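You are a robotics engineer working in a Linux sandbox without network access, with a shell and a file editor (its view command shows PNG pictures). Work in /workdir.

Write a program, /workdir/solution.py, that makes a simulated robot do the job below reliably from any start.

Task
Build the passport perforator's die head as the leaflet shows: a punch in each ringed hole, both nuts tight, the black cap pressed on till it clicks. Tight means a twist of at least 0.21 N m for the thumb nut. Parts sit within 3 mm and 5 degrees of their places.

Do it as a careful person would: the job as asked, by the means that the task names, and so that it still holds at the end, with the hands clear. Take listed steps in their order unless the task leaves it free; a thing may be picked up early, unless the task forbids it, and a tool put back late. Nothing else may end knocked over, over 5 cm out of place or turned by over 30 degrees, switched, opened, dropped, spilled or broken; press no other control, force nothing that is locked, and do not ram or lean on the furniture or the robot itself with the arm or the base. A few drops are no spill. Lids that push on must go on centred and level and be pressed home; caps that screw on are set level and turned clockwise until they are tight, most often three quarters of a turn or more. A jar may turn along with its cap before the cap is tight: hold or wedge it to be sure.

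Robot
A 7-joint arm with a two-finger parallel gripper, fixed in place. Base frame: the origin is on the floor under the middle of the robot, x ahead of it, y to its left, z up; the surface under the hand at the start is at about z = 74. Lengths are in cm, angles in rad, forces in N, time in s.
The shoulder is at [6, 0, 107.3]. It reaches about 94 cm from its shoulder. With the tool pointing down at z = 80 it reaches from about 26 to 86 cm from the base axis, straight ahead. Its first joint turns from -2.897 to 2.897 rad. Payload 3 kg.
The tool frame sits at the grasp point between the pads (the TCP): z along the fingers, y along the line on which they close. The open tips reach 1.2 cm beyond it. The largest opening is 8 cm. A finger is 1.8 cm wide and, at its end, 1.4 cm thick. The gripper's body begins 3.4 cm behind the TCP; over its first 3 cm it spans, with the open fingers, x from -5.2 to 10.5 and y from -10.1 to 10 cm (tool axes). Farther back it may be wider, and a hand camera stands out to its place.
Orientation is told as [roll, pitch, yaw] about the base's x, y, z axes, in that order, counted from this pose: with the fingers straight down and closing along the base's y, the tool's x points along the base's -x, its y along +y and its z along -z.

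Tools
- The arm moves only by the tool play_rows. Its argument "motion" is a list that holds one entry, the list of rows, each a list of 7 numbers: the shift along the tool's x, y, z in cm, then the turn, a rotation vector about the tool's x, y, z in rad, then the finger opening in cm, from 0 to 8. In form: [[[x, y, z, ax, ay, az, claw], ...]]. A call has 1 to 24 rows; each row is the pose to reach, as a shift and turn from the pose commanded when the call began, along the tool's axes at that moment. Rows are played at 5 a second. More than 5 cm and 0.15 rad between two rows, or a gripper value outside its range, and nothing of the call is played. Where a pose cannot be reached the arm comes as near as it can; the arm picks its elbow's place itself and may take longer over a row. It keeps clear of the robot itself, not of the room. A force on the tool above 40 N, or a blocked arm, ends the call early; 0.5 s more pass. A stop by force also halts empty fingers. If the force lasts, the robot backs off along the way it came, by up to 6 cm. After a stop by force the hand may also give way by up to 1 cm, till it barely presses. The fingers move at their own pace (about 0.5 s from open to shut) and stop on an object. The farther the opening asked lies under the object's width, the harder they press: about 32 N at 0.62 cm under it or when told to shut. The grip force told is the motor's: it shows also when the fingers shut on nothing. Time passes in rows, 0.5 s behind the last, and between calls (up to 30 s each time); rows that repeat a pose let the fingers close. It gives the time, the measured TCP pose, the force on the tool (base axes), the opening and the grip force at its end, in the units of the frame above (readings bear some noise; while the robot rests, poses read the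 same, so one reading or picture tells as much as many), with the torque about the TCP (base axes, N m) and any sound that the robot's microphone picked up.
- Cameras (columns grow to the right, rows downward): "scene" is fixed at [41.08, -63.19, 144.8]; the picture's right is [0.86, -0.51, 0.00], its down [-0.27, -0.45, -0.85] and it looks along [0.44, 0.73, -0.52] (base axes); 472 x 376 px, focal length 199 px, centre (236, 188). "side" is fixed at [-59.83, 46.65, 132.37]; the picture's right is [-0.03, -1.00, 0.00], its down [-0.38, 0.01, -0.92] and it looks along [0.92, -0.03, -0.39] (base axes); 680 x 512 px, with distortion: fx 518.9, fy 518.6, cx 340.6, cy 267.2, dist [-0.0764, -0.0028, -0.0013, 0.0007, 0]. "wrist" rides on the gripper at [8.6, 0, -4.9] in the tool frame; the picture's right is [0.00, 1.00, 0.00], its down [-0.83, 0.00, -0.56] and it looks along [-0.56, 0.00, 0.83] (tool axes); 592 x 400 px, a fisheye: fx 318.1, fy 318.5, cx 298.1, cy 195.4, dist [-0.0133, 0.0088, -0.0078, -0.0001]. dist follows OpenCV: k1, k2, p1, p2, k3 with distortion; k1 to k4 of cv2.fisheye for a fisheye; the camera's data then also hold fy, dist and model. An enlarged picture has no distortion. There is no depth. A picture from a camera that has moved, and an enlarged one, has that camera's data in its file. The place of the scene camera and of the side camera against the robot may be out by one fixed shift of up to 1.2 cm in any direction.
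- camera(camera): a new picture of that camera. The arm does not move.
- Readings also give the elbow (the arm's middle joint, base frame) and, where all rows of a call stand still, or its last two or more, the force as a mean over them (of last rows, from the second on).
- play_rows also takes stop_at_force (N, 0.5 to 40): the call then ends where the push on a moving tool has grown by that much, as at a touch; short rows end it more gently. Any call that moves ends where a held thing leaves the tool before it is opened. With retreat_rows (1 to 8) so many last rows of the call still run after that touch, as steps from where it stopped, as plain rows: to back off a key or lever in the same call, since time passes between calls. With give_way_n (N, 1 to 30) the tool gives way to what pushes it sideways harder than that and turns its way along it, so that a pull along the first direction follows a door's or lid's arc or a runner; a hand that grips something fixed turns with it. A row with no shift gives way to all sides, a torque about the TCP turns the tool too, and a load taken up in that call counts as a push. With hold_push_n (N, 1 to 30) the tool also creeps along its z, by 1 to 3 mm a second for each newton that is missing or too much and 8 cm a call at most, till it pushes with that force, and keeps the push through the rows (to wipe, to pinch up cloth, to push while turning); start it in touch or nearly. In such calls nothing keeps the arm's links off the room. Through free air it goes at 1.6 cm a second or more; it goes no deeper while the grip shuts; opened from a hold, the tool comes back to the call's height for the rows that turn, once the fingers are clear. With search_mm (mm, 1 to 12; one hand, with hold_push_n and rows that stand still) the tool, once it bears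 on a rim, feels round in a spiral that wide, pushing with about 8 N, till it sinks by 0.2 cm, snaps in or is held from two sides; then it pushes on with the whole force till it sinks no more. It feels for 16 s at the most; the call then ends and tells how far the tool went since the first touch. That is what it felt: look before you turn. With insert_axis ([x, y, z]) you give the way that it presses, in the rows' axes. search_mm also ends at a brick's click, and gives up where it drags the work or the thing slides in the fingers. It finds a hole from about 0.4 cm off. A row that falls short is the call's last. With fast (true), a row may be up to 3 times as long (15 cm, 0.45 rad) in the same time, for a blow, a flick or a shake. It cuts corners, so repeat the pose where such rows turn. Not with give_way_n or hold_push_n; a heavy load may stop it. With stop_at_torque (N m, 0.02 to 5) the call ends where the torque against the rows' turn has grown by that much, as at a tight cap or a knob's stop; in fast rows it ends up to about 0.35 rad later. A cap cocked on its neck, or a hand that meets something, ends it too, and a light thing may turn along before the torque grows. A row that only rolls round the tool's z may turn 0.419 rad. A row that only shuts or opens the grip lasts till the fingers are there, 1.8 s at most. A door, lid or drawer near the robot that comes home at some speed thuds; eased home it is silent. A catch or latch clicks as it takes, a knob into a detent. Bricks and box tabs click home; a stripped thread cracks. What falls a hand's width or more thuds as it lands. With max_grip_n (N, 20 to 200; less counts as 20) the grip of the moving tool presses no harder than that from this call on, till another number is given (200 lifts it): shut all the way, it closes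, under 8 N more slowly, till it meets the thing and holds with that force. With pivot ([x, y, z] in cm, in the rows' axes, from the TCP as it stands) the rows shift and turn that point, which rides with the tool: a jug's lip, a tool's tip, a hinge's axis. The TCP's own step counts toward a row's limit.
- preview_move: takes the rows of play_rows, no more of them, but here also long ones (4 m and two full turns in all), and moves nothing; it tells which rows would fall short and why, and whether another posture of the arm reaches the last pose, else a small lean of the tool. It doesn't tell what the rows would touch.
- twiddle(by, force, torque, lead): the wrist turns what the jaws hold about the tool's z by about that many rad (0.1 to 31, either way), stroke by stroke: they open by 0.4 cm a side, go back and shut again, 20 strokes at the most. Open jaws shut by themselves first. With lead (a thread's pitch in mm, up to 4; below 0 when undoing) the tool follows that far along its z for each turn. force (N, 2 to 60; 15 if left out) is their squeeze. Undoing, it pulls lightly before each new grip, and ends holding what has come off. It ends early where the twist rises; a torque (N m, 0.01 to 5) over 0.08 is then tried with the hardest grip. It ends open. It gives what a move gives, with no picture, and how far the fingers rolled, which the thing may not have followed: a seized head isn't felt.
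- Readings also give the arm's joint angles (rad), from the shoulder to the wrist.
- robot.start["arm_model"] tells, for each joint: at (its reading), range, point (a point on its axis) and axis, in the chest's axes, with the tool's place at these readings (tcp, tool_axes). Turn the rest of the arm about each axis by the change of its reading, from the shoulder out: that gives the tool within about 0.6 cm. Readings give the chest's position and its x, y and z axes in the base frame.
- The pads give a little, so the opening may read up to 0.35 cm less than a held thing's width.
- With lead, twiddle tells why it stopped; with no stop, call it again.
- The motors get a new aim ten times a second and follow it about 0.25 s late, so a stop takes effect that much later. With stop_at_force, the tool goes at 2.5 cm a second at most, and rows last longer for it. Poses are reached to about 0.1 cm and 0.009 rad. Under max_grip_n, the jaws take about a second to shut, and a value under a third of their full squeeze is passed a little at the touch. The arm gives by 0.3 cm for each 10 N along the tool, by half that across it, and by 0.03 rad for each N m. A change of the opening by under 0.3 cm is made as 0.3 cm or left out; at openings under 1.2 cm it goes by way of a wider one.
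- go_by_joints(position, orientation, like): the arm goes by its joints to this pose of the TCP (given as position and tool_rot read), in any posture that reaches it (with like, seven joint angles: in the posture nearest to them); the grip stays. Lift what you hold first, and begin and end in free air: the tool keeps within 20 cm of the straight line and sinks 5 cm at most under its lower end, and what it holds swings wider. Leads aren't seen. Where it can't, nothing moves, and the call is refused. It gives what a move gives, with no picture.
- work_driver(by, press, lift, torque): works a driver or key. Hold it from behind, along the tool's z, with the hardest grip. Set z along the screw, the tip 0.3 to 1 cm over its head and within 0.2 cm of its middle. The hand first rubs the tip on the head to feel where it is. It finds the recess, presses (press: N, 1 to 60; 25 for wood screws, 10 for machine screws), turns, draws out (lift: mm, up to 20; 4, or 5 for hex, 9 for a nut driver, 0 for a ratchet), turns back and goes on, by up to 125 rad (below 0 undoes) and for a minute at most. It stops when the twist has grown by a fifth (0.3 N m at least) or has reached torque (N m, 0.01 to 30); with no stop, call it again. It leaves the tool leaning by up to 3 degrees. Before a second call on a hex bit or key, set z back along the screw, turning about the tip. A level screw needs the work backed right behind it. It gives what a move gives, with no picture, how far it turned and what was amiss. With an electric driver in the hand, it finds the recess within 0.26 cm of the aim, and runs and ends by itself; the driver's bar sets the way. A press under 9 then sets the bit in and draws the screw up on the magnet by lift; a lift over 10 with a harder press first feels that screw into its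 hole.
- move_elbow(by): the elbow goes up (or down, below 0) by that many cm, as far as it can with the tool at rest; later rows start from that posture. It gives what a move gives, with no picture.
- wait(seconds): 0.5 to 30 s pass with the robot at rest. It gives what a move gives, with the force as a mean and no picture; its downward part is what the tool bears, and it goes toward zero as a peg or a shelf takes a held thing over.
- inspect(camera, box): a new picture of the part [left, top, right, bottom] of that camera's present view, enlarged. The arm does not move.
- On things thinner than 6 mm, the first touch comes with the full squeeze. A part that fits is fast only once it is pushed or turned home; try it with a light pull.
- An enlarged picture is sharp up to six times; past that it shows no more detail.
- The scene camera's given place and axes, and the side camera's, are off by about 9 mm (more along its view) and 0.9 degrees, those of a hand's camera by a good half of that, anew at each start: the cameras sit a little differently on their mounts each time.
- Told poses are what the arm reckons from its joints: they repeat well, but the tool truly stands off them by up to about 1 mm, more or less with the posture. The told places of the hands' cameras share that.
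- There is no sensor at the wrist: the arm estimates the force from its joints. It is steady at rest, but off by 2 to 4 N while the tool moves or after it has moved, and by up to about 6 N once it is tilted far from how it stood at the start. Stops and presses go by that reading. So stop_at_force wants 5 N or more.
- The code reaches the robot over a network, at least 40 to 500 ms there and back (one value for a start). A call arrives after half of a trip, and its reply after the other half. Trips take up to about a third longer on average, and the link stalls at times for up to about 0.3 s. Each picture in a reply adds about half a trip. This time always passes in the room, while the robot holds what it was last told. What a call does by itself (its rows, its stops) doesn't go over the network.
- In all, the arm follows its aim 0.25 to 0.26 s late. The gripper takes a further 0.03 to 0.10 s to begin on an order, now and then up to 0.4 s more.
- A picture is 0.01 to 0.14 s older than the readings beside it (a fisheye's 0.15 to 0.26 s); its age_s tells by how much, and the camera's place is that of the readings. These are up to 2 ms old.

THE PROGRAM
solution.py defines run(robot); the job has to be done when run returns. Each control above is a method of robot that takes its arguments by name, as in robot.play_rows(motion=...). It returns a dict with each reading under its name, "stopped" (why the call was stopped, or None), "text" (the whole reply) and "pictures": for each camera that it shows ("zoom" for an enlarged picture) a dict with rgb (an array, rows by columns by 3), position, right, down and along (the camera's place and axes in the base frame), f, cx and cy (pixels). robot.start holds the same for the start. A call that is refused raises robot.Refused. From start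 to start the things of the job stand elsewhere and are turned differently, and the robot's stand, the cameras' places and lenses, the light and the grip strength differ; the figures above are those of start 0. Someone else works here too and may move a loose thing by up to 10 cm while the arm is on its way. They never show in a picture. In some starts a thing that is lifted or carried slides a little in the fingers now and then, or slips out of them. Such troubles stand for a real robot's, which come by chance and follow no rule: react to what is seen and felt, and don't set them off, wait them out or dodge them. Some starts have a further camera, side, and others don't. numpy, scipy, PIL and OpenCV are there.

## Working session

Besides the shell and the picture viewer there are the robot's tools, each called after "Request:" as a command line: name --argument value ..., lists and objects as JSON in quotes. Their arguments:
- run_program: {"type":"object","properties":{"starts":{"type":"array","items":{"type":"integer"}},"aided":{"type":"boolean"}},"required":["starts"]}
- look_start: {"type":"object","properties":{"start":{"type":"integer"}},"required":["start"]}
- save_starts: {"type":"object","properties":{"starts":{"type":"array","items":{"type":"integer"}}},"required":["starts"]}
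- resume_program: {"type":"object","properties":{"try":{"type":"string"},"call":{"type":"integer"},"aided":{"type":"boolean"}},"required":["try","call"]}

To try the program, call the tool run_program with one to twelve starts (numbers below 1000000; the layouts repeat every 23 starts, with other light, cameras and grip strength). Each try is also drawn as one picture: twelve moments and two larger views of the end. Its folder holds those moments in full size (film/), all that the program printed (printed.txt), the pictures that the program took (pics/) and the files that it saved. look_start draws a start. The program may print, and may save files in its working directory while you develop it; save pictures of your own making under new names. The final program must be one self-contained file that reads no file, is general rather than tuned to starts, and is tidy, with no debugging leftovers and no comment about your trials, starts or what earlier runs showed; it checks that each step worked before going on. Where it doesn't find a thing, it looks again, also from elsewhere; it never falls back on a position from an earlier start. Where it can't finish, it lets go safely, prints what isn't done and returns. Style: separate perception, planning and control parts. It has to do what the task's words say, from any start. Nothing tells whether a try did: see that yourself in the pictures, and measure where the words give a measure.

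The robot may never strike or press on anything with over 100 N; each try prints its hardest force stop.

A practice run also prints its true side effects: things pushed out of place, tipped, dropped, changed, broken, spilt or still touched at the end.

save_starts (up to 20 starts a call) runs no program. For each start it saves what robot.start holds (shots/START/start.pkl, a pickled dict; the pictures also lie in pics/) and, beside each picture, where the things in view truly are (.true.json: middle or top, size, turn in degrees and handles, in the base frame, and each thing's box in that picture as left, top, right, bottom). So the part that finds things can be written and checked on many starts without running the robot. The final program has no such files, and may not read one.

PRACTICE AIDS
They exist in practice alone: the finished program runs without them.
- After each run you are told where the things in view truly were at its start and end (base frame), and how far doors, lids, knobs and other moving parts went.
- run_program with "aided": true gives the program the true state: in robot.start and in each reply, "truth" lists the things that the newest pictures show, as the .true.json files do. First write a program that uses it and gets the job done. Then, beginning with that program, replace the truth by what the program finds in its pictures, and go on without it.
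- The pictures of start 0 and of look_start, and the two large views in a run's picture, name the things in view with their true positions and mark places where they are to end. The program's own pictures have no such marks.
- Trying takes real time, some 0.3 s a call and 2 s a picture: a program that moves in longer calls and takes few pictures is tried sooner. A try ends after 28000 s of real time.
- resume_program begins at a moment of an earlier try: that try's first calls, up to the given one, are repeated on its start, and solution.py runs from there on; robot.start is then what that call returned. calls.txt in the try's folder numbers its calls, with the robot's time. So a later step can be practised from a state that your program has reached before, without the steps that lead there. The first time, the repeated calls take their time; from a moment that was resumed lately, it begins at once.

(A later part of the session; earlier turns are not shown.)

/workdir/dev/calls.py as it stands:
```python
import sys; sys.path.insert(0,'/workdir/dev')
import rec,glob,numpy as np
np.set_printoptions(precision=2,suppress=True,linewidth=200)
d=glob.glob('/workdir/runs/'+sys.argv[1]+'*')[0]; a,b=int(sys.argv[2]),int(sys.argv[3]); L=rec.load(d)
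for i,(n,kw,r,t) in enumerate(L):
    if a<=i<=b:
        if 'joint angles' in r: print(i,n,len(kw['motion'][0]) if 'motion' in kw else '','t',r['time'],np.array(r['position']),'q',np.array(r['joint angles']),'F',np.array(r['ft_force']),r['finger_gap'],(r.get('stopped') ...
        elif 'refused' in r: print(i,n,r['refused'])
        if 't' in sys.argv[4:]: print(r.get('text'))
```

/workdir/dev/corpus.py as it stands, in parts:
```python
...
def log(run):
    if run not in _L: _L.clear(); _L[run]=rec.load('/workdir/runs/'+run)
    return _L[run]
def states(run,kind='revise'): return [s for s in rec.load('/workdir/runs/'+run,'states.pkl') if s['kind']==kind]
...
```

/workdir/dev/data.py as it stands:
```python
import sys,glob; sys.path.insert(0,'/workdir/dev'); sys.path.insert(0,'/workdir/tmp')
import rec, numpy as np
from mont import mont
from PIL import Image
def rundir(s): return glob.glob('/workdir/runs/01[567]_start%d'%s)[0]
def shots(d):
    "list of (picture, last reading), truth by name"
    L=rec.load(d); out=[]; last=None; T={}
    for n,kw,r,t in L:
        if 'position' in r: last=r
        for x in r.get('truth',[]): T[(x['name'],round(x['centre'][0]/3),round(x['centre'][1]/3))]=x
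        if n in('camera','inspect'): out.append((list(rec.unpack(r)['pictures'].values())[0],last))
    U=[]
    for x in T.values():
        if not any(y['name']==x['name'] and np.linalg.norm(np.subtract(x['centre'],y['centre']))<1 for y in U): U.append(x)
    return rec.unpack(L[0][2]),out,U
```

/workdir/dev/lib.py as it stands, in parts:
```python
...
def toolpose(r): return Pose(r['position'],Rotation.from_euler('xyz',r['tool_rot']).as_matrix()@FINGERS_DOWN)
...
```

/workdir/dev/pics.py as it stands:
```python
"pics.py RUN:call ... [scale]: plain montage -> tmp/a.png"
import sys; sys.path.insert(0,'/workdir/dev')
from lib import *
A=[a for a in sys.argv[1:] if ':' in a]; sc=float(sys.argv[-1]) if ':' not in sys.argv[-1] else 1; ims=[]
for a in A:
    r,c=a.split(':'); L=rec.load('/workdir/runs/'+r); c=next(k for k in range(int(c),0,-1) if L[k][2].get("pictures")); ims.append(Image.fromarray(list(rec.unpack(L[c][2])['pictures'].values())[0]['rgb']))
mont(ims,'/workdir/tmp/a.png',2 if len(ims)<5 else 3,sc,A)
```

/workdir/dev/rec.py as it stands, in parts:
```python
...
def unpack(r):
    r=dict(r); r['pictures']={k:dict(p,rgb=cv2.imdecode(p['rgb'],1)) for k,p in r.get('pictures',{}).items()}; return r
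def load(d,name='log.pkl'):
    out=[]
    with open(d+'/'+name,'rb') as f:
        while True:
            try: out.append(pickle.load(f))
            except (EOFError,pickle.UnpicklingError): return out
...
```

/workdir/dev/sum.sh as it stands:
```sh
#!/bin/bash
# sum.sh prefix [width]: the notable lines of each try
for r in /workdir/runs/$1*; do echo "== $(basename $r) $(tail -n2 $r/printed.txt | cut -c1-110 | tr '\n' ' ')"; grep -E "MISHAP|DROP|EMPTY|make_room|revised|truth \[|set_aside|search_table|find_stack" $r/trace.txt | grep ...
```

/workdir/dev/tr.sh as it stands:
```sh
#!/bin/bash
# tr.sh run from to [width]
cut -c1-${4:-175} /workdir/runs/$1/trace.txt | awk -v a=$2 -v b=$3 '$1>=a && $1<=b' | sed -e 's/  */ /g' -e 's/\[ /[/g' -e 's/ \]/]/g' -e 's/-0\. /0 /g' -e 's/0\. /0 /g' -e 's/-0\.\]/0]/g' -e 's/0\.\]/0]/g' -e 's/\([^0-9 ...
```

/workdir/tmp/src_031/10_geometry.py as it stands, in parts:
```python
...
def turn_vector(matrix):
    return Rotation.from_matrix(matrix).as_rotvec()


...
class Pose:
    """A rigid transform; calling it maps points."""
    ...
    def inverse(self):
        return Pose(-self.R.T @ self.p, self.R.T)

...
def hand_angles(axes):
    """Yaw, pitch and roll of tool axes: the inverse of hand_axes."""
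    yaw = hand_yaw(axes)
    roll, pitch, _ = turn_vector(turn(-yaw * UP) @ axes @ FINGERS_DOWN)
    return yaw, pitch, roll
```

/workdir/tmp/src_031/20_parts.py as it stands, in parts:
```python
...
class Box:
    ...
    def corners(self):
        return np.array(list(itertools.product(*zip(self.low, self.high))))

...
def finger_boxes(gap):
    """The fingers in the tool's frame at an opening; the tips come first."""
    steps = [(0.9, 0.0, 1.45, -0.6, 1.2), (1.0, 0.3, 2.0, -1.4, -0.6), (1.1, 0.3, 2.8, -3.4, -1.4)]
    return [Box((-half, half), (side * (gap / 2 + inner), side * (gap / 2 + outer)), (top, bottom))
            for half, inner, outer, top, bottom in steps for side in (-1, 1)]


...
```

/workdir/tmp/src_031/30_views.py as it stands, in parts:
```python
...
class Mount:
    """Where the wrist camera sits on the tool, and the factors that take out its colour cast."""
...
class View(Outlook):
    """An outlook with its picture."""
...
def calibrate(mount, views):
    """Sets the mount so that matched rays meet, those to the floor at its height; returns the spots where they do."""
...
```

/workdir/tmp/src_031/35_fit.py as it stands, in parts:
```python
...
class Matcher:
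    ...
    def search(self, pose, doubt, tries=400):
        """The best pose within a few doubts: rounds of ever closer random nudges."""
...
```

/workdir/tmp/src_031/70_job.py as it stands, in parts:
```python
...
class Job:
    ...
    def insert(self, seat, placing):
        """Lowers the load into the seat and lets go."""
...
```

```bash
cd /workdir
sed -i 's/| cut -c1-${2:-170}; done/| cut -c1-${2:-170} | head -n ${3:-14}; done/' dev/sum.sh; head -n 12 runs/031_start17/trace.txt | cut -c1-420; python - <<'E'
import sys; sys.path.insert(0,'/workdir/dev')
import rec
for run in ('031_start34','031_start13'):
    for i,(n,kw,r,t) in enumerate(rec.load('/workdir/runs/'+run)):
        s=r.get('stopped') if isinstance(r,dict) else None
        if s and ('force' in s or 'block' in s): print(run,i,n,s[:150],r['position'],r['ft_force'])
E
```

```text
  39   38.0  scene 4 missing ['punch block', 'punch holder', 'backing plate', 'die plate', 'spring', 'cap', 'plate rest', 'thumb nut', 'punch'] die shoe@[35.08 51.89 74.  ] leaflet@[34.63 69.29 74.  ]T0.52 punch@[40.76 39.87 73.  ] punch@[40.37 56.47 72.79]
  39   38.0  > fill die plate[0.  0.  1.8]
  39   38.0    MISHAP no loose die plate is in sight
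  39   38.0  > recover None
  40   69.7   > look_round [35.08 51.89 74.  ] 12.00
  41   74.7    went [33.43 49.81 86.78]/[-2.22  0.44 -0.  ] e [-0.08 -0.03 -0.25] q [-0.23  2.42 -0.12 -2.85]
  44   81.0    went [35.4  51.6  87.26]/[2.56 0.19 0.  ] e [-0.08 -0.02 -0.04] q [ 0.01  2.03 -0.3  -1.24]
  46   84.5    went [34.56 50.94 87.23]/[1.06 0.15 0.  ] e [ 0.02  0.01 -0.03] q [-0.1   1.97  0.05 -0.04]
  48   88.5    went [35.28 51.86 87.31]/[-0.34  0.25 -0.  ] e [0.07 0.02 0.  ] q [-0.21  1.99  0.46  1.02]
  49   88.5    fit stack 0.29 d [ 0.16 -0.27 -0.11] [-0.   -0.   -0.02] err [ 0.34 -0.08 -0.11]
  49   88.5    stack die shoe [35.24 51.61 73.89] 2.315 err [ 0.34 -0.08 -0.11]
  49   88.5    fit punch 0.30 d [-0.01 -0.07  0.12] [-0.01 -0.01  0.  ] err [ 0.11  0.01 -1.1 ]
031_start34 70 play_rows stopped in row 11: the force on the tool changed by as much as was asked; the commanded pose now lies on the row's line, as far along as the tool got [47.88, 51.48, 83.54] [-0.4, -0.1, 3.4]
031_start34 290 play_rows stopped in row 1: the force on the tool passed its limit at 77 N (the readings are from after the stop); the commanded pose is now the measured one [41.83, 54.93, 82.96] [0.4, 0.5, 1.8]
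031_start34 342 play_rows stopped in row 8: the force on the tool changed by as much as was asked; the commanded pose now lies on the row's line, as far along as the tool got [35.87, 58.24, 83.71] [-0.4, 0.0, 1.8]
031_start34 454 play_rows stopped in row 16: the force on the tool changed by as much as was asked; the commanded pose now lies on the row's line, as far along as the tool got [41.87, 54.93, 84.73] [-0.2, -0.4, 2.4]
031_start13 103 play_rows stopped in row 11: the force on the tool changed by as much as was asked; the commanded pose now lies on the row's line, as far along as the tool got [28.08, 57.13, 83.57] [-0.6, 0.2, 1.5]
031_start13 120 play_rows stopped in row 12: the force on the tool changed by as much as was asked; the commanded pose now lies on the row's line, as far along as the tool got [34.99, 51.22, 82.57] [-0.8, -0.1, -2.0]
031_start13 284 play_rows stopped in row 1: the force on the tool passed its limit at 40 N (the readings are from after the stop); the commanded pose is now the measured one [33.35, 52.82, 83.12] [-0.9, 0.5, 0.7]
031_start13 430 play_rows stopped in row 16: the force on the tool changed by as much as was asked; the commanded pose now lies on the row's line, as far along as the tool got [33.5, 52.62, 84.73] [-0.6, 1.6, 1.9]
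031_start13 432 play_rows stopped in row 16: the force on the tool changed by as much as was asked; the commanded pose now lies on the row's line, as far along as the tool got [33.51, 52.48, 84.61] [-0.2, -0.1, 0.5]
```

View /workdir/runs/031_start17/film.png

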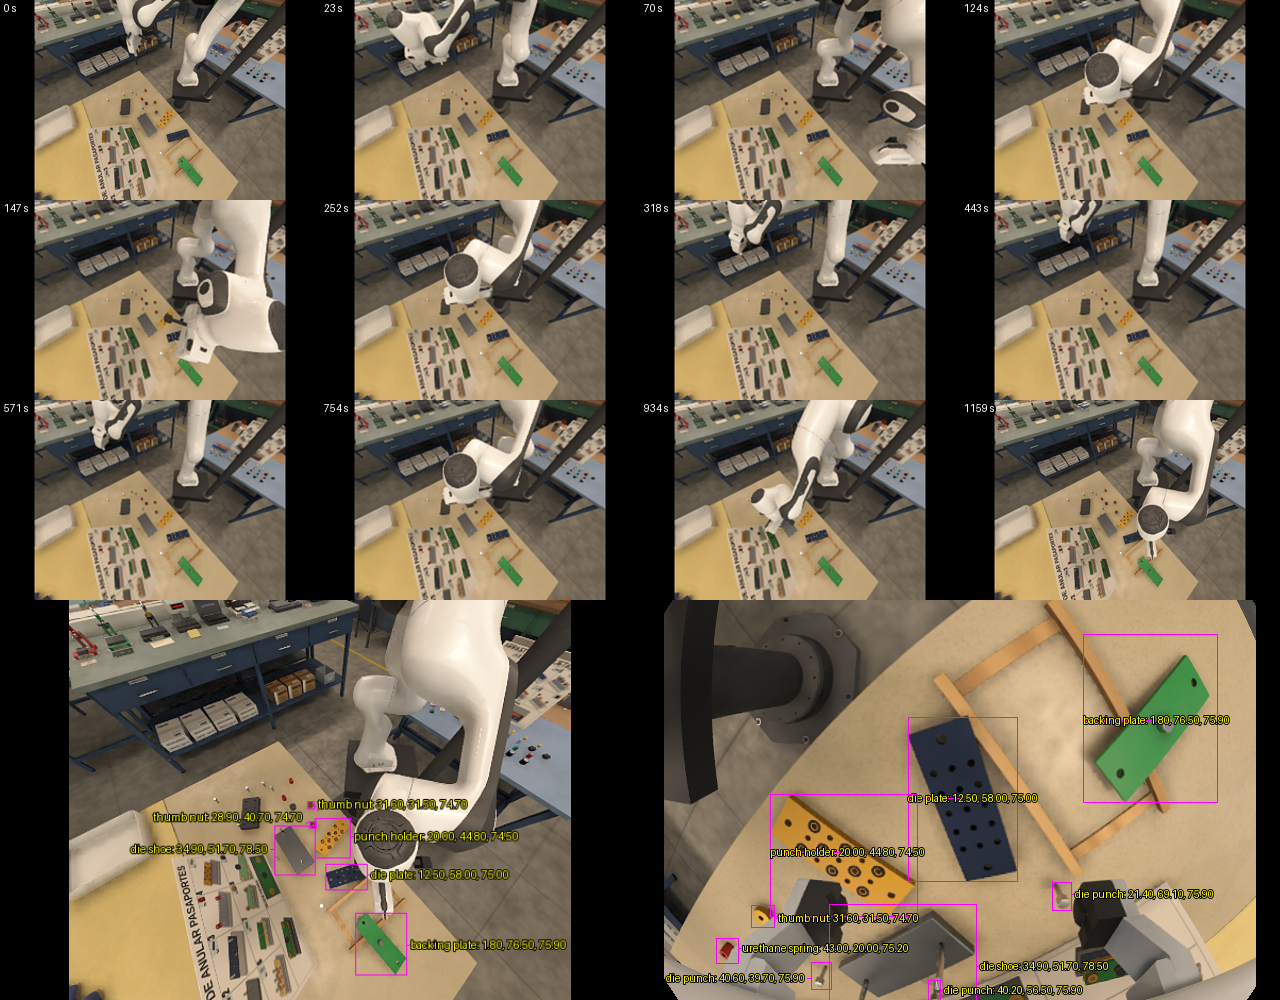

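```bash
cd /workdir; export OMP_NUM_THREADS=1 OPENBLAS_NUM_THREADS=1; cat > tmp/s1.py <<'E'
"calibration on the survey views of a run"
import sys; sys.path.insert(0,'/workdir/dev')
from corpus import *
cv2.setNumThreads(1)
def survey_views(run):
    L=log(run); m=Mount(toolpose(L[0][2]),rec.unpack(L[1][2])['pictures']['wrist']); n1=states(run,'step')[1]['n'] if len(states(run,'step'))>1 else 40; V=[]; last=L[0][2]
    for i,(n,kw,r,t) in enumerate(L[:n1+1]):
        if 'position' in r: last=r
        if n=='camera' and i>1: V.append(View(rec.unpack(r)['pictures']['wrist'],toolpose(last),last['finger_gap'],m)); V[-1].n=i
    return m,V
def off(m,p): d=m.nominal.inverse()@p; return np.r_[d.p,turn_vector(d.R)*100].round(2)
if __name__=='__main__':
  for run in sys.argv[1:]:
    m,V=survey_views(run); S=states(run,'step'); final=Pose(*S[min(1,len(S)-1)]['mount'][:2]); sp=calibrate(m,V)
    print(run,len(V),'spots',len(sp),'floor',(abs(sp[:,2])<3).sum(),'table',(abs(sp[:,2]-74)<3).sum(),'cal',off(m,m.pose),'final',off(m,final),flush=True)
E
timeout 500 python tmp/s1.py 031_start17 021_start17 031_start{1,2,4,5,6,13,34,35,38}; python dev/calls.py 031_start17 0 40 | cut -c1-170 | head -50
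```

```text
031_start17 19 spots 416 floor 23 table 154 cal [-0.15  0.26  0.92  0.99  0.54 -0.3 ] final [-0.21  0.16  0.92  0.67  0.55 -0.6 ]
0 start  t 0.0 [ 46.2    7.46 107.32] q [ 0.17 -0.42  0.01  2.5   0.01  1.06  0.18] F [0. 0. 0.] 8.0 
2 go_by_joints  t 2.2 [ 41.7  -22.19 104.47] q [-0.53 -0.21 -0.03  2.33 -0.    1.26  0.  ] F [-0.5 -0.1  1.6] 8.0 
4 go_by_joints  t 3.8 [ 47.33  -7.76 104.5 ] q [-0.19 -0.2   0.    2.33 -0.01  1.27  0.01] F [0.1 1.5 0.4] 8.0 
6 go_by_joints  t 6.1 [ 47.34   7.58 104.48] q [ 0.16 -0.21  0.02  2.33  0.01  1.26 -0.01] F [-1.2 -1.1  0.1] 8.0 
8 go_by_joints  t 7.6 [ 41.66  22.06 104.5 ] q [ 0.55 -0.21  0.01  2.33 -0.    1.26  0.  ] F [-1.3  0.  -0.3] 8.0 
10 go_by_joints  t 9.1 [ 31.27  33.42 104.5 ] q [ 0.9  -0.21  0.02  2.33  0.    1.27 -0.01] F [1.2 0.8 0.2] 8.0 
12 go_by_joints  t 12.0 [ 10.17  41.84 104.54] q [ 1.47 -0.2   0.01  2.33  0.    1.27  0.  ] F [-0.4 -1.   0.5] 8.0 
14 go_by_joints  t 13.8 [ -5.27  40.49 104.53] q [ 1.78 -0.2   0.06  2.33  0.01  1.27 -0.01] F [ 0.  -0.4  1.2] 8.0 
16 go_by_joints  t 16.5 [ -9.55  55.9  104.47] q [ 1.9   0.15  0.04  1.94 -0.39  1.14 -1.22] F [1.9 0.5 0. ] 8.0 
18 go_by_joints  t 18.1 [ 11.89  57.69 104.5 ] q [ 1.54  0.15  0.03  1.95 -0.38  1.13 -1.23] F [-0.9 -1.  -0.3] 8.0 
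20 go_by_joints  t 20.3 [ 32.18  51.85 104.48] q [ 1.2   0.16 -0.    1.94 -0.38  1.13 -1.22] F [0.1 0.5 1.3] 8.0 
22 go_by_joints  t 21.8 [ 49.15  38.74 104.48] q [ 0.88  0.15 -0.05  1.95 -0.37  1.13 -1.23] F [-0.8  0.1  0.3] 8.0 
24 go_by_joints  t 23.4 [ 60.22  20.52 104.51] q [ 0.48  0.15 -0.03  1.95 -0.38  1.13 -1.23] F [-1.9  1.7 -0.2] 8.0 
26 go_by_joints  t 24.9 [ 63.91  -0.42 104.57] q [ 0.1   0.15 -0.01  1.95 -0.38  1.13 -1.23] F [-0.4  0.6  1.2] 8.0 
28 go_by_joints  t 28.9 [ 73.96  -0.47 104.47] q [-0.07  0.24  0.07  1.98 -0.17  0.48 -2.87] F [1. 0. 0.] 8.0 
30 go_by_joints  t 30.4 [ 69.57  24.22 104.48] q [ 0.35  0.24  0.02  1.98 -0.15  0.48 -2.88] F [ 0.3 -1.4 -0.2] 8.0 
32 go_by_joints  t 32.8 [ 56.69  45.31 104.45] q [ 0.75  0.24 -0.02  1.98 -0.12  0.47 -2.9 ] F [ 0.1 -0.2  0.8] 8.0 
34 go_by_joints  t 34.3 [ 36.76  60.58 104.45] q [ 1.14  0.24 -0.03  1.98 -0.13  0.48 -2.89] F [ 2.3 -1.3 -0.4] 8.0 
36 go_by_joints  t 36.7 [ 12.85  67.6  104.47] q [ 1.51  0.24 -0.04  1.98 -0.12  0.48 -2.9 ] F [-0.2  0.5 -0.9] 8.0 
38 go_by_joints  t 38.0 [-12.19  65.5  104.49] q [ 1.79  0.24  0.06  1.98 -0.17  0.48 -2.87] F [ 1.7 -0.2 -1.2] 8.0 
40 play_rows 1 t 69.7 [-12.24  65.46 105.02] q [ 1.78  0.24  0.06  1.97 -0.17  0.5  -2.87] F [-0.5 -0.7 -0.5] 8.0 Traceback (most recent call last):
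  File "/workdir/tmp/s1.py", line 14, in <module>
    m,V=survey_views(run); S=states(run,'step'); final=Pose(*S[min(1,len(S)-1)]['mount'][:2]); sp=calibrate(m,V)
        ~~~~~~~~~~~~^^^^^
  File "/workdir/tmp/s1.py", line 6, in survey_views
    L=log(run); m=Mount(toolpose(L[0][2]),rec.unpack(L[1][2])['pictures']['wrist']); n1=states(run,'step')[1]['n'] if len(states(run,'step'))>1 else 40; V=[]; last=L[0][2]
                                                                                                                          ~~~~~~^^^^^^^^^^^^
  File "/workdir/dev/corpus.py", line 7, in states
    def states(run,kind='revise'): return [s for s in rec.load('/workdir/runs/'+run,'states.pkl') if s['kind']==kind]
                                                      ~~~~~~~~^^^^^^^^^^^^^^^^^^^^^^^^^^^^^^^^^^^
  File "/workdir/dev/rec.py", line 12, in load
    with open(d+'/'+name,'rb') as f:
         ~~~~^^^^^^^^^^^^^^^^^
FileNotFoundError: [Errno 2] No such file or directory: '/workdir/runs/021_start17/states.pkl'
```

```bash
cd /workdir; dev/tr.sh 031_start34 278 296 200; python dev/calls.py 031_start34 284 292 | cut -c1-220;  dev/tr.sh 031_start13 274 288 200; python dev/calls.py 031_start13 279 286 | cut -c1-220
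```

```text
 278 499.3 went [31.92 72.45 83.02]/[2.26 .11 0] e [-.05 -.02 .04] q [-.01 1. -.09 -.97]
 279 499.3 chk plate rest .70 d [.07 -.01 0] [0 0 0] err 
 279 499.3 fit backing plate .76 d [0 -.05 .06] [-.01 -.01 .01] err [.04 .02 -.02]
 279 499.3 > take backing plate@[32.1 72.25 75.11]T.12 w1.6 [31.95 72.42 77.04]/[2.3 .12 0]
 281 504.6 feel e [-.02 .04 -.02] 
 282 505.6 fingers .0 1.56
 283 506.9 > sight backing plate[0 0 6.9]
 284 511.2 went [39.79 51.01 86.55]/[-2.69 0 0] e [.07 .06 -.01] q [.22 1.98 -.16 -2.5]
 285 511.2 load backing plate .63 d [-.03 -.01 0] [-.01 0 0] err [0 .02 -.11]
 285 511.2 load backing plate .63 d [-.03 0 -.01] [0 0 0] err [0 .02 -.11]
 285 511.2 load backing plate .63 d [-.03 -.01 -.01] [-.01 0 0] err [0 .02 -.11]
 285 511.2 fit stack .66 d [-.03 -.04 0] [0 0 0] err [.02 .04 0]
 285 511.2 stack die shoe [41.91 54.83 74.] 2.628 err [.02 .04 0]
 285 511.2 stack die shoe [41.88 54.86 73.99] 2.628 err [-.01 .07 -.01]
 285 511.2 = drop .00 [41.89 54.87 80.89]/[0 0 2.63] grip [.01 0 1.94]/[.96 0 -.01]
 285 511.2 > insert backing plate[0 0 6.9] drop .00 [41.89 54.87 80.89]/[0 0 2.63]
 288 515.0 lined [.03 .01 .3] [-.01 .02 .02]
 289 518.2 feel e [-.05 .02 -.02] 
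 289 518.2 > release 4.00
 290 519.0 fingers 2.6 2.55
 291 520.1 > confirm backing plate[0 0 6.9] backing plate@[41.85 54.89 80.92]
 292 520.1 fit stack .63 d [.01 0 -.01] [0 0 0] err [.01 .07 -.01]
 292 520.1 stack die shoe [41.89 54.86 73.99] 2.629 err [.01 .07 -.01]
 292 520.1 fit backing plate .65 d [.01 .03 -.01] [.01 0 0] err [.02 .01 -.05]
 292 520.1 chk backing plate .65 d [.01 .03 0] [.01 -.01 0] err [.02 .01 -.04]
 292 520.1 > fill thumb nut[-7. 0 8.25]
 292 520.1 > pick thumb nut@[53.73 44.95 74.] .
 293 523.6 went [53.72 44.96 81.4]/[2.88 0 0] e [-.01 .01 -.05] q [.04 1.79 -.04 -2.1]
 294 523.6 fit thumb nut .71 d [.07 .01 0] [0 0 0] err [0 -.04 .05]
 294 523.6 > take thumb nut@[53.8 44.96 74.] w2.8 [53.8 44.96 75.45]/[2.88 0 0]
 296 528.7 feel e [-.01 -.02 .01] 
284 play_rows 18 t 511.2 [39.79 51.01 86.55] q [ 0.77  0.48  0.22  1.98 -0.16  0.69 -2.5 ] F [-0.2  0.2 -3.8] 1.56 
286 play_rows 3 t 513.1 [41.9  54.85 86.48] q [ 0.79  0.59  0.22  1.8  -0.17  0.76 -2.49] F [-1.7  0.8 -3.5] 1.56 
287 play_rows 2 t 514.1 [41.91 54.83 85.77] q [ 0.79  0.6   0.22  1.8  -0.18  0.75 -2.49] F [-0.9  0.6 -2.7] 1.56 
288 play_rows 2 t 515.0 [41.91 54.86 85.53] q [ 0.79  0.61  0.22  1.8  -0.18  0.75 -2.49] F [-1.3  1.3 -2.1] 1.56 
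289 play_rows 13 t 518.2 [41.84 54.88 82.86] q [ 0.82  0.66  0.18  1.79 -0.17  0.7  -2.49] F [ 0.6  2.3 -1.2] 1.56 
290 play_rows 1 t 519.0 [41.83 54.93 82.96] q [ 0.82  0.65  0.19  1.8  -0.17  0.7  -2.49] F [0.4 0.5 1.8] 2.55 stopped in row 1: the force on the tool passed its limit at 77 N (the 
291 play_rows 3 t 520.1 [41.87 54.86 86.86] q [ 0.8   0.58  0.21  1.8  -0.16  0.76 -2.5 ] F [-0.5  1.5  1.1] 2.6 
 277 607.1 swung
 278 608.5 went [36.29 56.25 86.76]/[1.63 .26 0] e [.02 .06 -.01] q [.02 1.64 -.16 -.43]
 279 608.5 load backing plate .54 d [-.01 -.04 .06] [0 0 -.01] err [-.01 -.03 -.07]
 279 608.5 load backing plate .53 d [-.02 -.03 .05] [0 0 -.01] err [-.01 -.02 -.08]
 279 608.5 load backing plate .54 d [-.01 -.04 .06] [0 0 -.01] err [-.01 -.03 -.07]
 279 608.5 fit stack .67 d [.01 -.09 -.02] [0 0 0] err [.09 -.06 -.02]
 279 608.5 stack die shoe [33.39 52.44 73.98] 2.436 err [.09 -.06 -.02]
 279 608.5 stack die shoe [33.38 52.49 73.97] 2.437 err [.08 -.01 -.03]
 279 608.5 = drop .00 [33.38 52.49 80.87]/[0 0 -.7] grip [-.27 .01 2.11]/[2.34 .18 -.19]
 279 608.5 > insert backing plate[0 0 6.9] drop .00 [33.38 52.49 80.87]/[0 0 -.7]
 282 613.6 lined [0 .01 .25] [.04 0 0]
 283 617.0 feel e [-.06 -.04 .02] 
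 283 617.0 > release 4.00
 284 618.1 fingers 2.6 1.96
 285 619.5 > confirm backing plate[0 0 6.9] backing plate@[33.32 52.46 80.93]
 286 619.5 fit stack .56 d [.01 .02 -.07] [0 0 0] err [.08 0 -.07]
 286 619.5 stack die shoe [33.39 52.51 73.93] 2.438 err [.08 0 -.07]
 286 619.5 fit backing plate .66 d [-.02 -.04 .04] [.01 0 0] err [-.04 .05 -.06]
 286 619.5 chk backing plate .65 d [-.02 -.05 .04] [.01 0 0] err [-.04 .04 -.05]
 286 619.5 > fill thumb nut[-7. 0 8.25]
 286 619.5 > pick thumb nut@[56.61 16.36 74.] .
 287 624.8 went [56.58 16.35 81.43]/[.79 0 0] e [-.03 -.01 -.02] q [-.19 2.28 .18 -.61]
 288 624.8 chk punch block .84 d [-.07 -.02 0] [0 0 0] err 
 288 624.8 chk thumb nut .74 d [-.05 -.08 0] [0 0 0] err [.01 -.05 .05]
 288 624.8 fit thumb nut .74 d [-.04 -.08 0] [0 0 0] err [-.03 -.02 .05]
 288 624.8 > take thumb nut@[56.57 16.28 74.] w2.8 [56.57 16.28 75.45]/[.79 0 0]
280 play_rows 3 t 611.1 [33.38 52.77 86.74] q [ 1.09  0.52  0.03  1.85 -0.16  1.   -0.41] F [-0.7 -0.3 -4.4] 1.57 
281 play_rows 2 t 612.4 [33.36 52.78 85.85] q [ 1.09  0.53  0.03  1.85 -0.17  0.98 -0.41] F [-0.3 -0.6 -4.5] 1.57 
282 play_rows 2 t 613.6 [33.38 52.77 85.62] q [ 1.09  0.54  0.03  1.86 -0.17  0.98 -0.41] F [-0.2 -0.9 -4.3] 1.57 
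283 play_rows 13 t 617.0 [33.32 52.73 83.04] q [ 1.09  0.58  0.03  1.85 -0.18  0.93 -0.39] F [-0.6 -0.2 -3.9] 1.57 
284 play_rows 1 t 618.1 [33.35 52.82 83.12] q [ 1.09  0.58  0.03  1.85 -0.18  0.94 -0.39] F [-0.9  0.5  0.7] 1.96 stopped in row 1: the force on the tool passed its limit at 40 N (the 
285 play_rows 3 t 619.5 [33.36 52.81 87.14] q [ 1.08  0.51  0.04  1.85 -0.17  1.01 -0.41] F [1.  0.  0.5] 2.55 
```

```bash
cd /workdir; export OMP_NUM_THREADS=1 OPENBLAS_NUM_THREADS=1; python - <<'E'
import sys,glob; sys.path.insert(0,'/workdir/dev')
import rec
L=rec.load('/workdir/runs/031_start34')
for i in (289,290): print(i,L[i][1] if i==290 else '',L[i][2]['text'],'\n')
for d in sorted(glob.glob('/workdir/runs/0[23]*')):
    try: L=rec.load(d)
    except Exception as e: continue
    for i,(n,kw,r,t) in enumerate(L):
        s=r.get('stopped') if isinstance(r,dict) else None
        if s and ('passed its limit' in s or 'block' in s): print(d[14:],i,n,len(kw.get('motion',[[]])[0]),s[:70],r['position'],r['finger_gap'])
E
python dev/pics.py 031_start34:285 031_start34:292 031_start13:279 031_start13:286
```

```text
289  time: 518.2
position: [41.84, 54.88, 82.86]
tool_rot: [-0.003, 0.005, -2.69]
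ft_force: [0.6, 2.3, -1.2]
wrist_torque: [-0.09, 0.16, -0.04]
finger_gap: 1.56
finger_force: 29.7
joint angles: [0.82, 0.656, 0.185, 1.794, -0.173, 0.702, -2.494]
elbow: [22.4, 19.8, 127.4]
joints allow a turn about the tool's z of: [5.236, -1.571]
chest position: [-0.01, 0.01, 107.3]
chest axes: [[1.0, 0.0, 0.0], [0.0, 1.0, -0.0001], [0.0, 0.0001, 1.0]] 

290 {'motion': [[[0.0, 0.0, 0.0, 0.0, 0.0, 0.0, 2.6]]]} time: 519.0
position: [41.83, 54.93, 82.96]
tool_rot: [-0.005, 0.005, -2.688]
ft_force: [0.4, 0.5, 1.8]
mean force: [-1.2, -3.38, 13.95]
wrist_torque: [0.06, 0.13, 0.06]
finger_gap: 2.55
finger_force: 0.2
joint angles: [0.819, 0.654, 0.187, 1.796, -0.173, 0.702, -2.494]
elbow: [22.4, 19.8, 127.49]
joints allow a turn about the tool's z of: [5.236, -1.571]
chest position: [-0.01, 0.0, 107.3]
chest axes: [[1.0, 0.0, 0.0], [0.0, 1.0, 0.0], [0.0, 0.0, 1.0]]
stops so far: 1, the hardest at 77 N
stopped in row 1: the force on the tool passed its limit at 77 N (the readings are from after the stop); the commanded pose is now the measured one 

020_start17 275 play_rows 12 stopped in row 12: the force on the tool passed its limit at 40 N (the [35.18, 51.62, 82.99] 1.59
021_start13 273 play_rows 1 stopped in row 1: the force on the tool passed its limit at 40 N (the  [33.46, 52.18, 83.1] 2.62
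021_start19 346 go_by_joints 0 the force on the tool passed its limit at 40 N (the readings are from  [49.27, 46.49, 84.96] 3.8
021_start4 340 go_by_joints 0 the force on the tool passed its limit at 47 N (the readings are from  [40.37, 48.43, 84.95] 3.74
023_start9 367 play_rows 1 stopped in row 1: the force on the tool passed its limit at 40 N (the  [52.88, 58.89, 83.03] 2.4
030_start36 280 play_rows 1 stopped in row 1: the force on the tool passed its limit at 40 N (the  [33.24, 52.67, 83.09] 2.57
031_start13 284 play_rows 1 stopped in row 1: the force on the tool passed its limit at 40 N (the  [33.35, 52.82, 83.12] 1.96
031_start34 290 play_rows 1 stopped in row 1: the force on the tool passed its limit at 77 N (the  [41.83, 54.93, 82.96] 2.55
```

View /workdir/tmp/a.png

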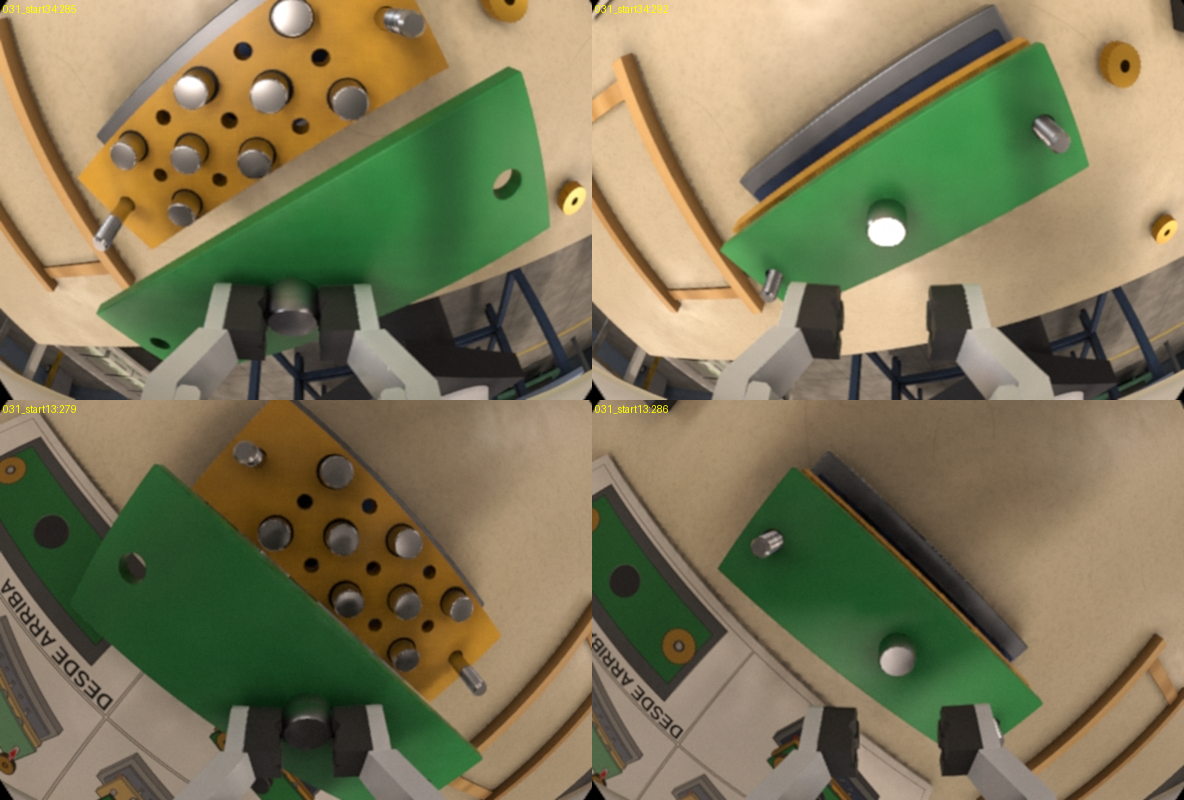

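```bash
cd /workdir; export OMP_NUM_THREADS=1 OPENBLAS_NUM_THREADS=1; dev/tr.sh 031_start1 318 366 175 | grep -v -E "load |stack die|went|chk" | head -60
```

```text
 318 666.6 > sight punch[4.2 1.8 -1.8]
 318 666.6 = None grip [.03 -1.93 1.2]/[-1.7 0 0]
 318 666.6 > set_aside .
 321 675.4 feel e [-.04 -.01 .04] stopped in row 23: the force on the tool changed b
 321 675.4 > release 6.00
 322 676.6 fingers 4.885202291096274 4.92
 323 678.1 > pick punch@[39.08 47.68 74.3]T1.45 .
 326 682.9 fit punch .63 d [-.07 -.02 0] [0 0 .02] err [.05 .06 .03]
 326 682.9 > take punch@[39.01 47.66 74.3]T1.45 w1.3 [41.91 45.59 75.71]/[2.52 -.27 0]
 328 689.0 feel e [-.03 .02 -.02] 
 329 690.2 fingers .0 1.18
 330 691.7 > sight punch[4.2 1.8 -1.8]
 333 697.0 fit stack .67 d [0 .05 .1] [0 0 0] err [-.01 .01 .1]
 333 697.0 stack punch holder [24.69 44.41 79.01] -3.111 err [-.01 .11 .11]
 333 697.0 = drop 1.50 [20.54 42.48 77.2]/[0 0 1.08] grip [-2.99 0 2.58]/[1.57 0 -1.1]
 333 697.0 > insert punch[4.2 1.8 -1.8] drop 1.50 [20.54 42.48 77.2]/[0 0 1.08]
 338 704.0 lined [-.01 -.04 -.02] [0 -.01 .01]
 339 705.7 feel e [.01 .03 1.09] stopped in row 5: the force on the tool changed by
 339 705.7 > wiggle .18
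 341 712.1 feel e [-.01 .06 .64] stopped in row 4: the force on the tool changed by
 341 712.1 > wiggle .18
 343 718.7 feel e [.01 0 .02] 
 343 718.7 > release 4.00
 344 719.8 fingers 2.3 2.3
 345 721.1 > confirm punch[4.2 1.8 -1.8] punch@[20.5 42.54 78.71]
 346 721.1 fit stack .61 d [.01 .05 .11] [0 0 -.01] err [-.01 .07 .11]
 346 721.1 fit punch .75 d [-.01 .01 .03] [0 0 0] err [.02 -.01 .14]
 346 721.1 > pick backing plate@[34.31 31.05 73.95] .
 348 726.4 fit backing plate .85 d [.02 .02 .06] [-.02 -.02 0] err [.01 -.02 -.02]
 348 726.4 > take backing plate@[34.32 31.07 74.01] w1.6 [34.3 31.09 75.96]/[2.19 .01 0]
 350 732.1 feel e [.06 .02 .03] 
 351 733.2 fingers .0 1.57
 352 734.8 > sight backing plate[0 0 6.9]
 354 738.4 fit stack .57 d [-.03 -.04 .08] [0 0 0] err [-.04 .03 .08]
 354 738.4 = drop .00 [24.73 44.38 80.94]/[0 0 .03] grip [-.03 0 1.98]/[1.36 0 -.02]
 354 738.4 > insert backing plate[0 0 6.9] drop .00 [24.73 44.38 80.94]/[0 0 .03]
 359 745.3 lined [-.03 .01 -.06] [-.01 .03 -.03]
 360 748.5 feel e [-.01 .03 .18] 
 360 748.5 > release 4.00
 361 749.6 fingers 2.6 2.58
 362 750.9 > confirm backing plate[0 0 6.9] backing plate@[24.69 44.41 81.17]
 363 750.9 fit stack .47 d [.04 .07 0] [0 0 0] err [.08 .04 0]
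 363 750.9 fit backing plate .77 d [-.01 -.02 .18] [0 .04 0] err [0 .02 -.05]
```

```bash
cd /workdir; export OMP_NUM_THREADS=1 OPENBLAS_NUM_THREADS=1; python - <<'E'
import sys; sys.path.insert(0,'/workdir/dev')
import rec, numpy as np
for run,a,c in (('031_start1',325,(23,44.3)),('031_start38',275,(46,34))):
    print(run)
    for i,(n,kw,r,t) in enumerate(rec.load('/workdir/runs/'+run)):
        if i>=a and i<a+115 and n in('camera',) and r.get('truth'):
            P=[x for x in r['truth'] if x['name']=='die punch' and np.hypot(x['centre'][0]-c[0],x['centre'][1]-c[1])<1.6]
            if P: print(' ',i,[(x['centre'],x['tilt']) for x in P])
E
```

```text
031_start1
  325 [([22.5, 44.3, 79.0], 0)]
  332 [([22.5, 44.3, 79.0], 0)]
  346 [([23.9, 44.1, 80.4], 82)]
  348 [([23.9, 44.1, 80.4], 82)]
  354 [([23.9, 44.1, 80.4], 82)]
  363 [([23.9, 44.0, 80.5], 87)]
031_start38
  280 [([46.0, 33.9, 79.0], 0)]
  288 [([46.0, 33.9, 79.0], 0)]
  296 [([46.0, 33.9, 79.0], 0)]
  298 [([46.0, 33.9, 79.0], 0)]
  304 [([46.0, 33.9, 79.0], 0)]
  305 [([46.0, 33.9, 79.0], 0)]
  310 [([46.0, 33.9, 79.0], 0)]
  312 [([46.0, 33.9, 79.0], 0)]
  314 [([46.0, 33.9, 79.0], 0)]
  316 [([46.0, 33.9, 79.0], 0)]
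  319 [([46.0, 33.9, 79.0], 0)]
  325 [([46.0, 33.9, 79.0], 0)]
  326 [([46.0, 33.9, 79.0], 0)]
  333 [([46.0, 33.9, 79.0], 0)]
  335 [([46.0, 33.9, 79.0], 0)]
  337 [([46.0, 33.9, 79.0], 0)]
  340 [([46.0, 33.9, 79.0], 0)]
  342 [([46.0, 33.9, 79.0], 0)]
  349 [([46.0, 33.7, 83.3], 3)]
  358 [([46.1, 33.8, 79.0], 0)]
  360 [([46.1, 33.8, 79.0], 0)]
  366 [([46.1, 33.8, 79.0], 0)]
  367 [([46.1, 33.8, 79.0], 0)]
  374 [([46.1, 33.8, 79.0], 0)]
  376 [([46.1, 33.8, 79.0], 0)]
  378 [([46.1, 33.8, 79.0], 0)]
  380 [([46.1, 33.8, 79.0], 0)]
  383 [([46.1, 33.8, 79.0], 0)]
  389 [([46.1, 33.8, 79.0], 0)]
```

```bash
cd /workdir; export OMP_NUM_THREADS=1 OPENBLAS_NUM_THREADS=1; cat > tmp/f1.py <<'E'
"forces when the fingers open on the backing plate"
import sys,glob,re; sys.path.insert(0,'/workdir/dev')
from lib import *
import rec
for d in sorted(glob.glob('/workdir/runs/0[23]*')):
    try: L=rec.load(d)
    except Exception as e: continue
    prev=None
    for i,(n,kw,r,t) in enumerate(L):
        if not isinstance(r,dict) or 'position' not in r: continue
        if n=='play_rows' and prev and len(kw['motion'][0])==1 and 1.45<prev['finger_gap']<1.66 and kw['motion'][0][0][6]>2 and prev['position'][2]>82:
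            T=toolpose(prev); tips=min(T(b.corners())[:,2].min() for b in finger_boxes(1.6)[:2]); tips2=min(T(b.corners())[:,2].min() for b in finger_boxes(2.6)[:2]); m=re.search(r'mean force: (.*)',r['text'])
            print(d[14:],i,'tips %.2f %.2f'%(tips-81.5,tips2-81.5),np.round(hand_angles(T.R)[1:],2),'Fz',prev['ft_force'][2],'mean',m and m.group(1),'dz %.2f'%(r['position'][2]-prev['position'][2]),'STOP' if r.get('stopped') else '')
        prev=r
E
python tmp/f1.py; for r in "030_start34 281 288" "030_start35 246 254"; do dev/tr.sh $r 150 | grep -v -E "load |stack |chk"; echo; done
```

```text
020_start16 298 tips 0.25 0.25 [ 0.59 -0.  ] Fz -2.4 mean [1.62, 1.05, -0.52] dz -0.07 
020_start17 276 tips 0.24 0.23 [-0.01  0.02] Fz -4.4 mean [0.4, -0.91, -1.58] dz 0.02 
020_start2 268 tips 0.36 0.36 [-0.  0.] Fz -4.8 mean [-0.88, 1.27, -1.14] dz 0.03 
020_start5 282 tips 0.23 0.23 [ 0.01 -0.  ] Fz -3.0 mean [-0.5, 2.15, -0.18] dz -0.06 
021_start13 273 tips 0.19 0.19 [-0.29  0.  ] Fz -4.1 mean [-3.1, -3.96, 5.15] dz -0.01 STOP
021_start17 312 tips 0.27 0.27 [0.   0.01] Fz -2.8 mean [0.0, 0.18, -1.19] dz 0.02 
021_start18 281 tips 0.32 0.32 [ 0.31 -0.  ] Fz -3.1 mean [-0.78, 2.3, -0.99] dz 0.01 
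021_start19 280 tips 0.40 0.38 [0.24 0.02] Fz 1.3 mean [0.09, 0.12, 2.97] dz -0.08 
021_start2 256 tips 0.19 0.19 [0. 0.] Fz -4.8 mean [0.61, 0.59, -1.25] dz -0.03 
021_start20 279 tips 0.52 0.51 [0. 0.] Fz 7.7 mean [0.47, 0.57, -0.28] dz 0.03 
021_start4 270 tips 0.24 0.23 [0.   0.01] Fz -3.5 mean [1.18, 0.43, -0.63] dz 0.02 
021_start5 259 tips 0.25 0.25 [ 0. -0.] Fz -3.2 mean [0.68, 0.65, -0.28] dz 0.06 
023_start9 367 tips 0.16 0.16 [ 0.01 -0.  ] Fz -4.4 mean [0.47, -3.64, -0.62] dz 0.16 STOP
024_start15 342 tips 0.20 0.19 [0.01 0.  ] Fz -2.9 mean [-0.62, 0.0, -0.26] dz 0.01 
024_start22 280 tips 0.27 0.27 [ 0.01 -0.01] Fz 2.8 mean [-0.82, -0.61, 2.73] dz -0.01 
024_start8 259 tips 0.35 0.35 [ 0. -0.] Fz 0.6 mean [0.83, -0.9, -0.06] dz 0.01 
029_start10 42 tips 0.48 0.48 [ 0.11 -0.01] Fz 2.0 mean [0.11, -0.2, 0.23] dz 0.02 
030_start30 263 tips 0.11 0.11 [ 0.02 -0.  ] Fz -3.3 mean [0.99, -0.65, 0.02] dz -0.07 
030_start31 270 tips 0.17 0.17 [ 0. -0.] Fz -3.4 mean [-0.42, 1.42, 0.05] dz -0.01 
030_start32 300 tips 0.17 0.16 [0.01 0.02] Fz -2.2 mean [-0.84, 0.5, -0.38] dz -0.06 
030_start33 270 tips 0.07 0.06 [ 0.12 -0.01] Fz -3.8 mean [1.28, 0.16, -0.78] dz 0.01 
030_start34 294 tips 0.32 0.32 [-0. -0.] Fz 2.6 mean [-0.29, 1.17, 1.03] dz 0.03 
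030_start35 281 tips 0.91 0.90 [ 0.67 -0.02] Fz 0.4 mean [2.71, 1.1, 1.46] dz -0.09 
030_start36 280 tips 0.15 0.15 [ 0.26 -0.  ] Fz -2.8 mean [0.3, -1.77, -0.06] dz 0.04 STOP
030_start37 275 tips 0.27 0.26 [ 0.53 -0.01] Fz -3.2 mean [2.3, -0.95, -1.07] dz 0.03 
030_start39 262 tips 0.34 0.34 [ 0.15 -0.01] Fz -2.2 mean [0.78, -0.12, 1.76] dz 0.00 
031_start1 361 tips 0.43 0.42 [0.02 0.  ] Fz -0.3 mean [0.2, 1.03, 2.01] dz -0.13 
031_start13 284 tips 0.15 0.15 [0.26 0.  ] Fz -3.9 mean [-0.56, -0.7, -1.07] dz 0.08 STOP
031_start2 382 tips 0.10 0.10 [ 0.01 -0.  ] Fz -4.9 mean [0.49, 0.96, -1.34] dz 0.02 
031_start34 290 tips 0.15 0.15 [ 0.01 -0.  ] Fz -1.2 mean [-1.2, -3.38, 13.95] dz 0.10 STOP
031_start35 259 tips 0.72 0.72 [ 0.59 -0.01] Fz -3.4 mean [2.04, 0.83, 0.17] dz 0.02 
031_start38 394 tips 0.09 0.09 [-0. -0.] Fz -2.1 mean [0.93, 1.82, -0.15] dz 0.00 
031_start4 455 tips 0.20 0.20 [ 0.01 -0.  ] Fz -5.1 mean [0.39, 1.71, -3.19] dz 0.01 
031_start5 271 tips 0.33 0.33 [0.01 0.  ] Fz -3.2 mean [0.31, 0.98, -0.45] dz 0.01 
 281 499.3 fit punch .52 d [0 -.02 -.09] [0 0 0] err 
 281 499.3 > fill backing plate[0 0 6.9] 
 281 499.3 > pick backing plate@[32.06 72.34 74.96]T.11 .
 282 503.0 went [32. 72.51 82.86]/[2.31 .11 0] e [.08 .01 -.04] q [0 1. -.11 -1.01]
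 283 503.0 fit backing plate .79 d [.05 -.08 .12] [-.01 0 0] err 
 283 503.0 > take backing plate@[32.1 72.26 75.08]T.12 w1.6 [31.95 72.43 77.02]/[2.29 .12 0]
 285 508.5 feel e [.05 -.06 -.06] 
 286 509.5 fingers .0 1.56
 287 510.9 > sight backing plate[0 0 6.9]
 288 515.1 went [39.71 50.85 86.55]/[-2.7 0 .01] e [-.09 -.07 .01] q [.23 1.99 -.17 -2.48]

 246 462.0 fit punch .51 d [0 .01 -.07] [0 0 0] err 
 246 462.0 > fill punch[4.2 1.8 -1.8] 
 246 462.0 > pick punch@[22.28 24.93 74.] .
 247 474.9 went [22.16 25.09 83.69]/[1.57 .26 0] e [-.12 .06 0] q [-.34 2.88 -.29 -.28]
 248 474.9 fit punch .64 d [.03 .01 0] [0 0 0] err 
 248 474.9 > take punch@[22.31 24.93 74.] w1.3 [22.31 25.04 77.69]/[1.57 .26 0]
 250 488.5 feel e [-.01 .04 .02] 
 251 489.5 fingers .0 1.17
 252 491.0 > sight punch[4.2 1.8 -1.8]
 253 494.1 went [35.94 48.6 85.2]/[2.07 .26 0] e [-.02 .02 -.02] q [-.29 2.04 -.13 -.9]
```

```bash
cd /workdir; export OMP_NUM_THREADS=1 OPENBLAS_NUM_THREADS=1; python dev/pics.py 031_start38:304 031_start38:325 031_start1:346 031_start1:354 030_start34:289 030_start35:274; dev/tr.sh 031_start2 70 94 170 | grep -v -E "load |stack |went"
```

```text
 70 145.0 > confirm spring[-7. 0 2.4] spring@[43.91 33.65 78.06]
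 71 145.0 fit spring .81 d [0 -.01 -.06] [0 0 0] err [-.06 .03 -.03]
 71 145.0 chk spring .81 d [.01 0 -.02] [0 .01 0] err [-.04 .04 0]
 71 145.0 > fill spring[7. 0 2.4]
 71 145.0 > pick spring@[52.16 14.04 74.] .
 73 150.8 chk cap .83 d [0 .03 0] [0 0 0] err 
 73 150.8 chk punch .73 d [0 .06 0] [0 0 0] err [.06 .01 0]
 73 150.8 chk punch .73 d [.04 -.01 0] [0 0 0] err [.02 .02 0]
 73 150.8 fit spring .90 d [.02 .03 0] [0 0 0] err [-.03 .07 .05]
 73 150.8 > take spring@[52.17 14.07 74.] w2.0 [52.17 14.07 76.3]/[-2.88 0 0]
 75 158.1 feel e [.04 -.03 -.08] 
 76 159.2 fingers .0 1.8
 77 160.7 > sight spring[7. 0 2.4]
 80 164.2 chk spring .13 d [.11 -.06 -.09] [-.05 .06 0] err [.1 .07 .02]
 80 164.2 EMPTY SEAT
 80 164.2 > set_aside
 83 172.9 feel e [.01 -.04 .01] 
 83 172.9 > release 6.00
 84 174.0 fingers 3.0 3.02
 85 175.4 MISHAP a part has left its seat
 85 175.4 > recover [49.73 37.41 78.46]
 86 176.5 > look_round [49.73 37.41 78.46]
 94 192.1 chk die plate .59 d [-.01 0 .01] [-.01 -.01 0] err [-.01 .02 0]
 94 192.1 fit cap .82 d [.03 -.01 0] [0 0 0] err 
 94 192.1 fit thumb nut .81 d [0 .01 0] [0 0 0] err [.06 .03 .05]
 94 192.1 fit punch .60 d [-.01 .03 0] [0 0 0] err [-.04 .08 0]
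 94 192.1 fit punch .44 d [-.01 .03 0] [0 0 0] err [-.03 .07 0]
 94 192.1 fit spring .89 d [0 -.02 0] [0 0 0] err [0 0 .05]
 94 192.1 revised: gone | new spring@[43.86 33.65 76.4] err [-.04 .05 .05] | missing []
 94 192.1 > fill spring[7. 0 2.4]
 94 192.1 > pick spring@[45.8 47.5 74.] .
```

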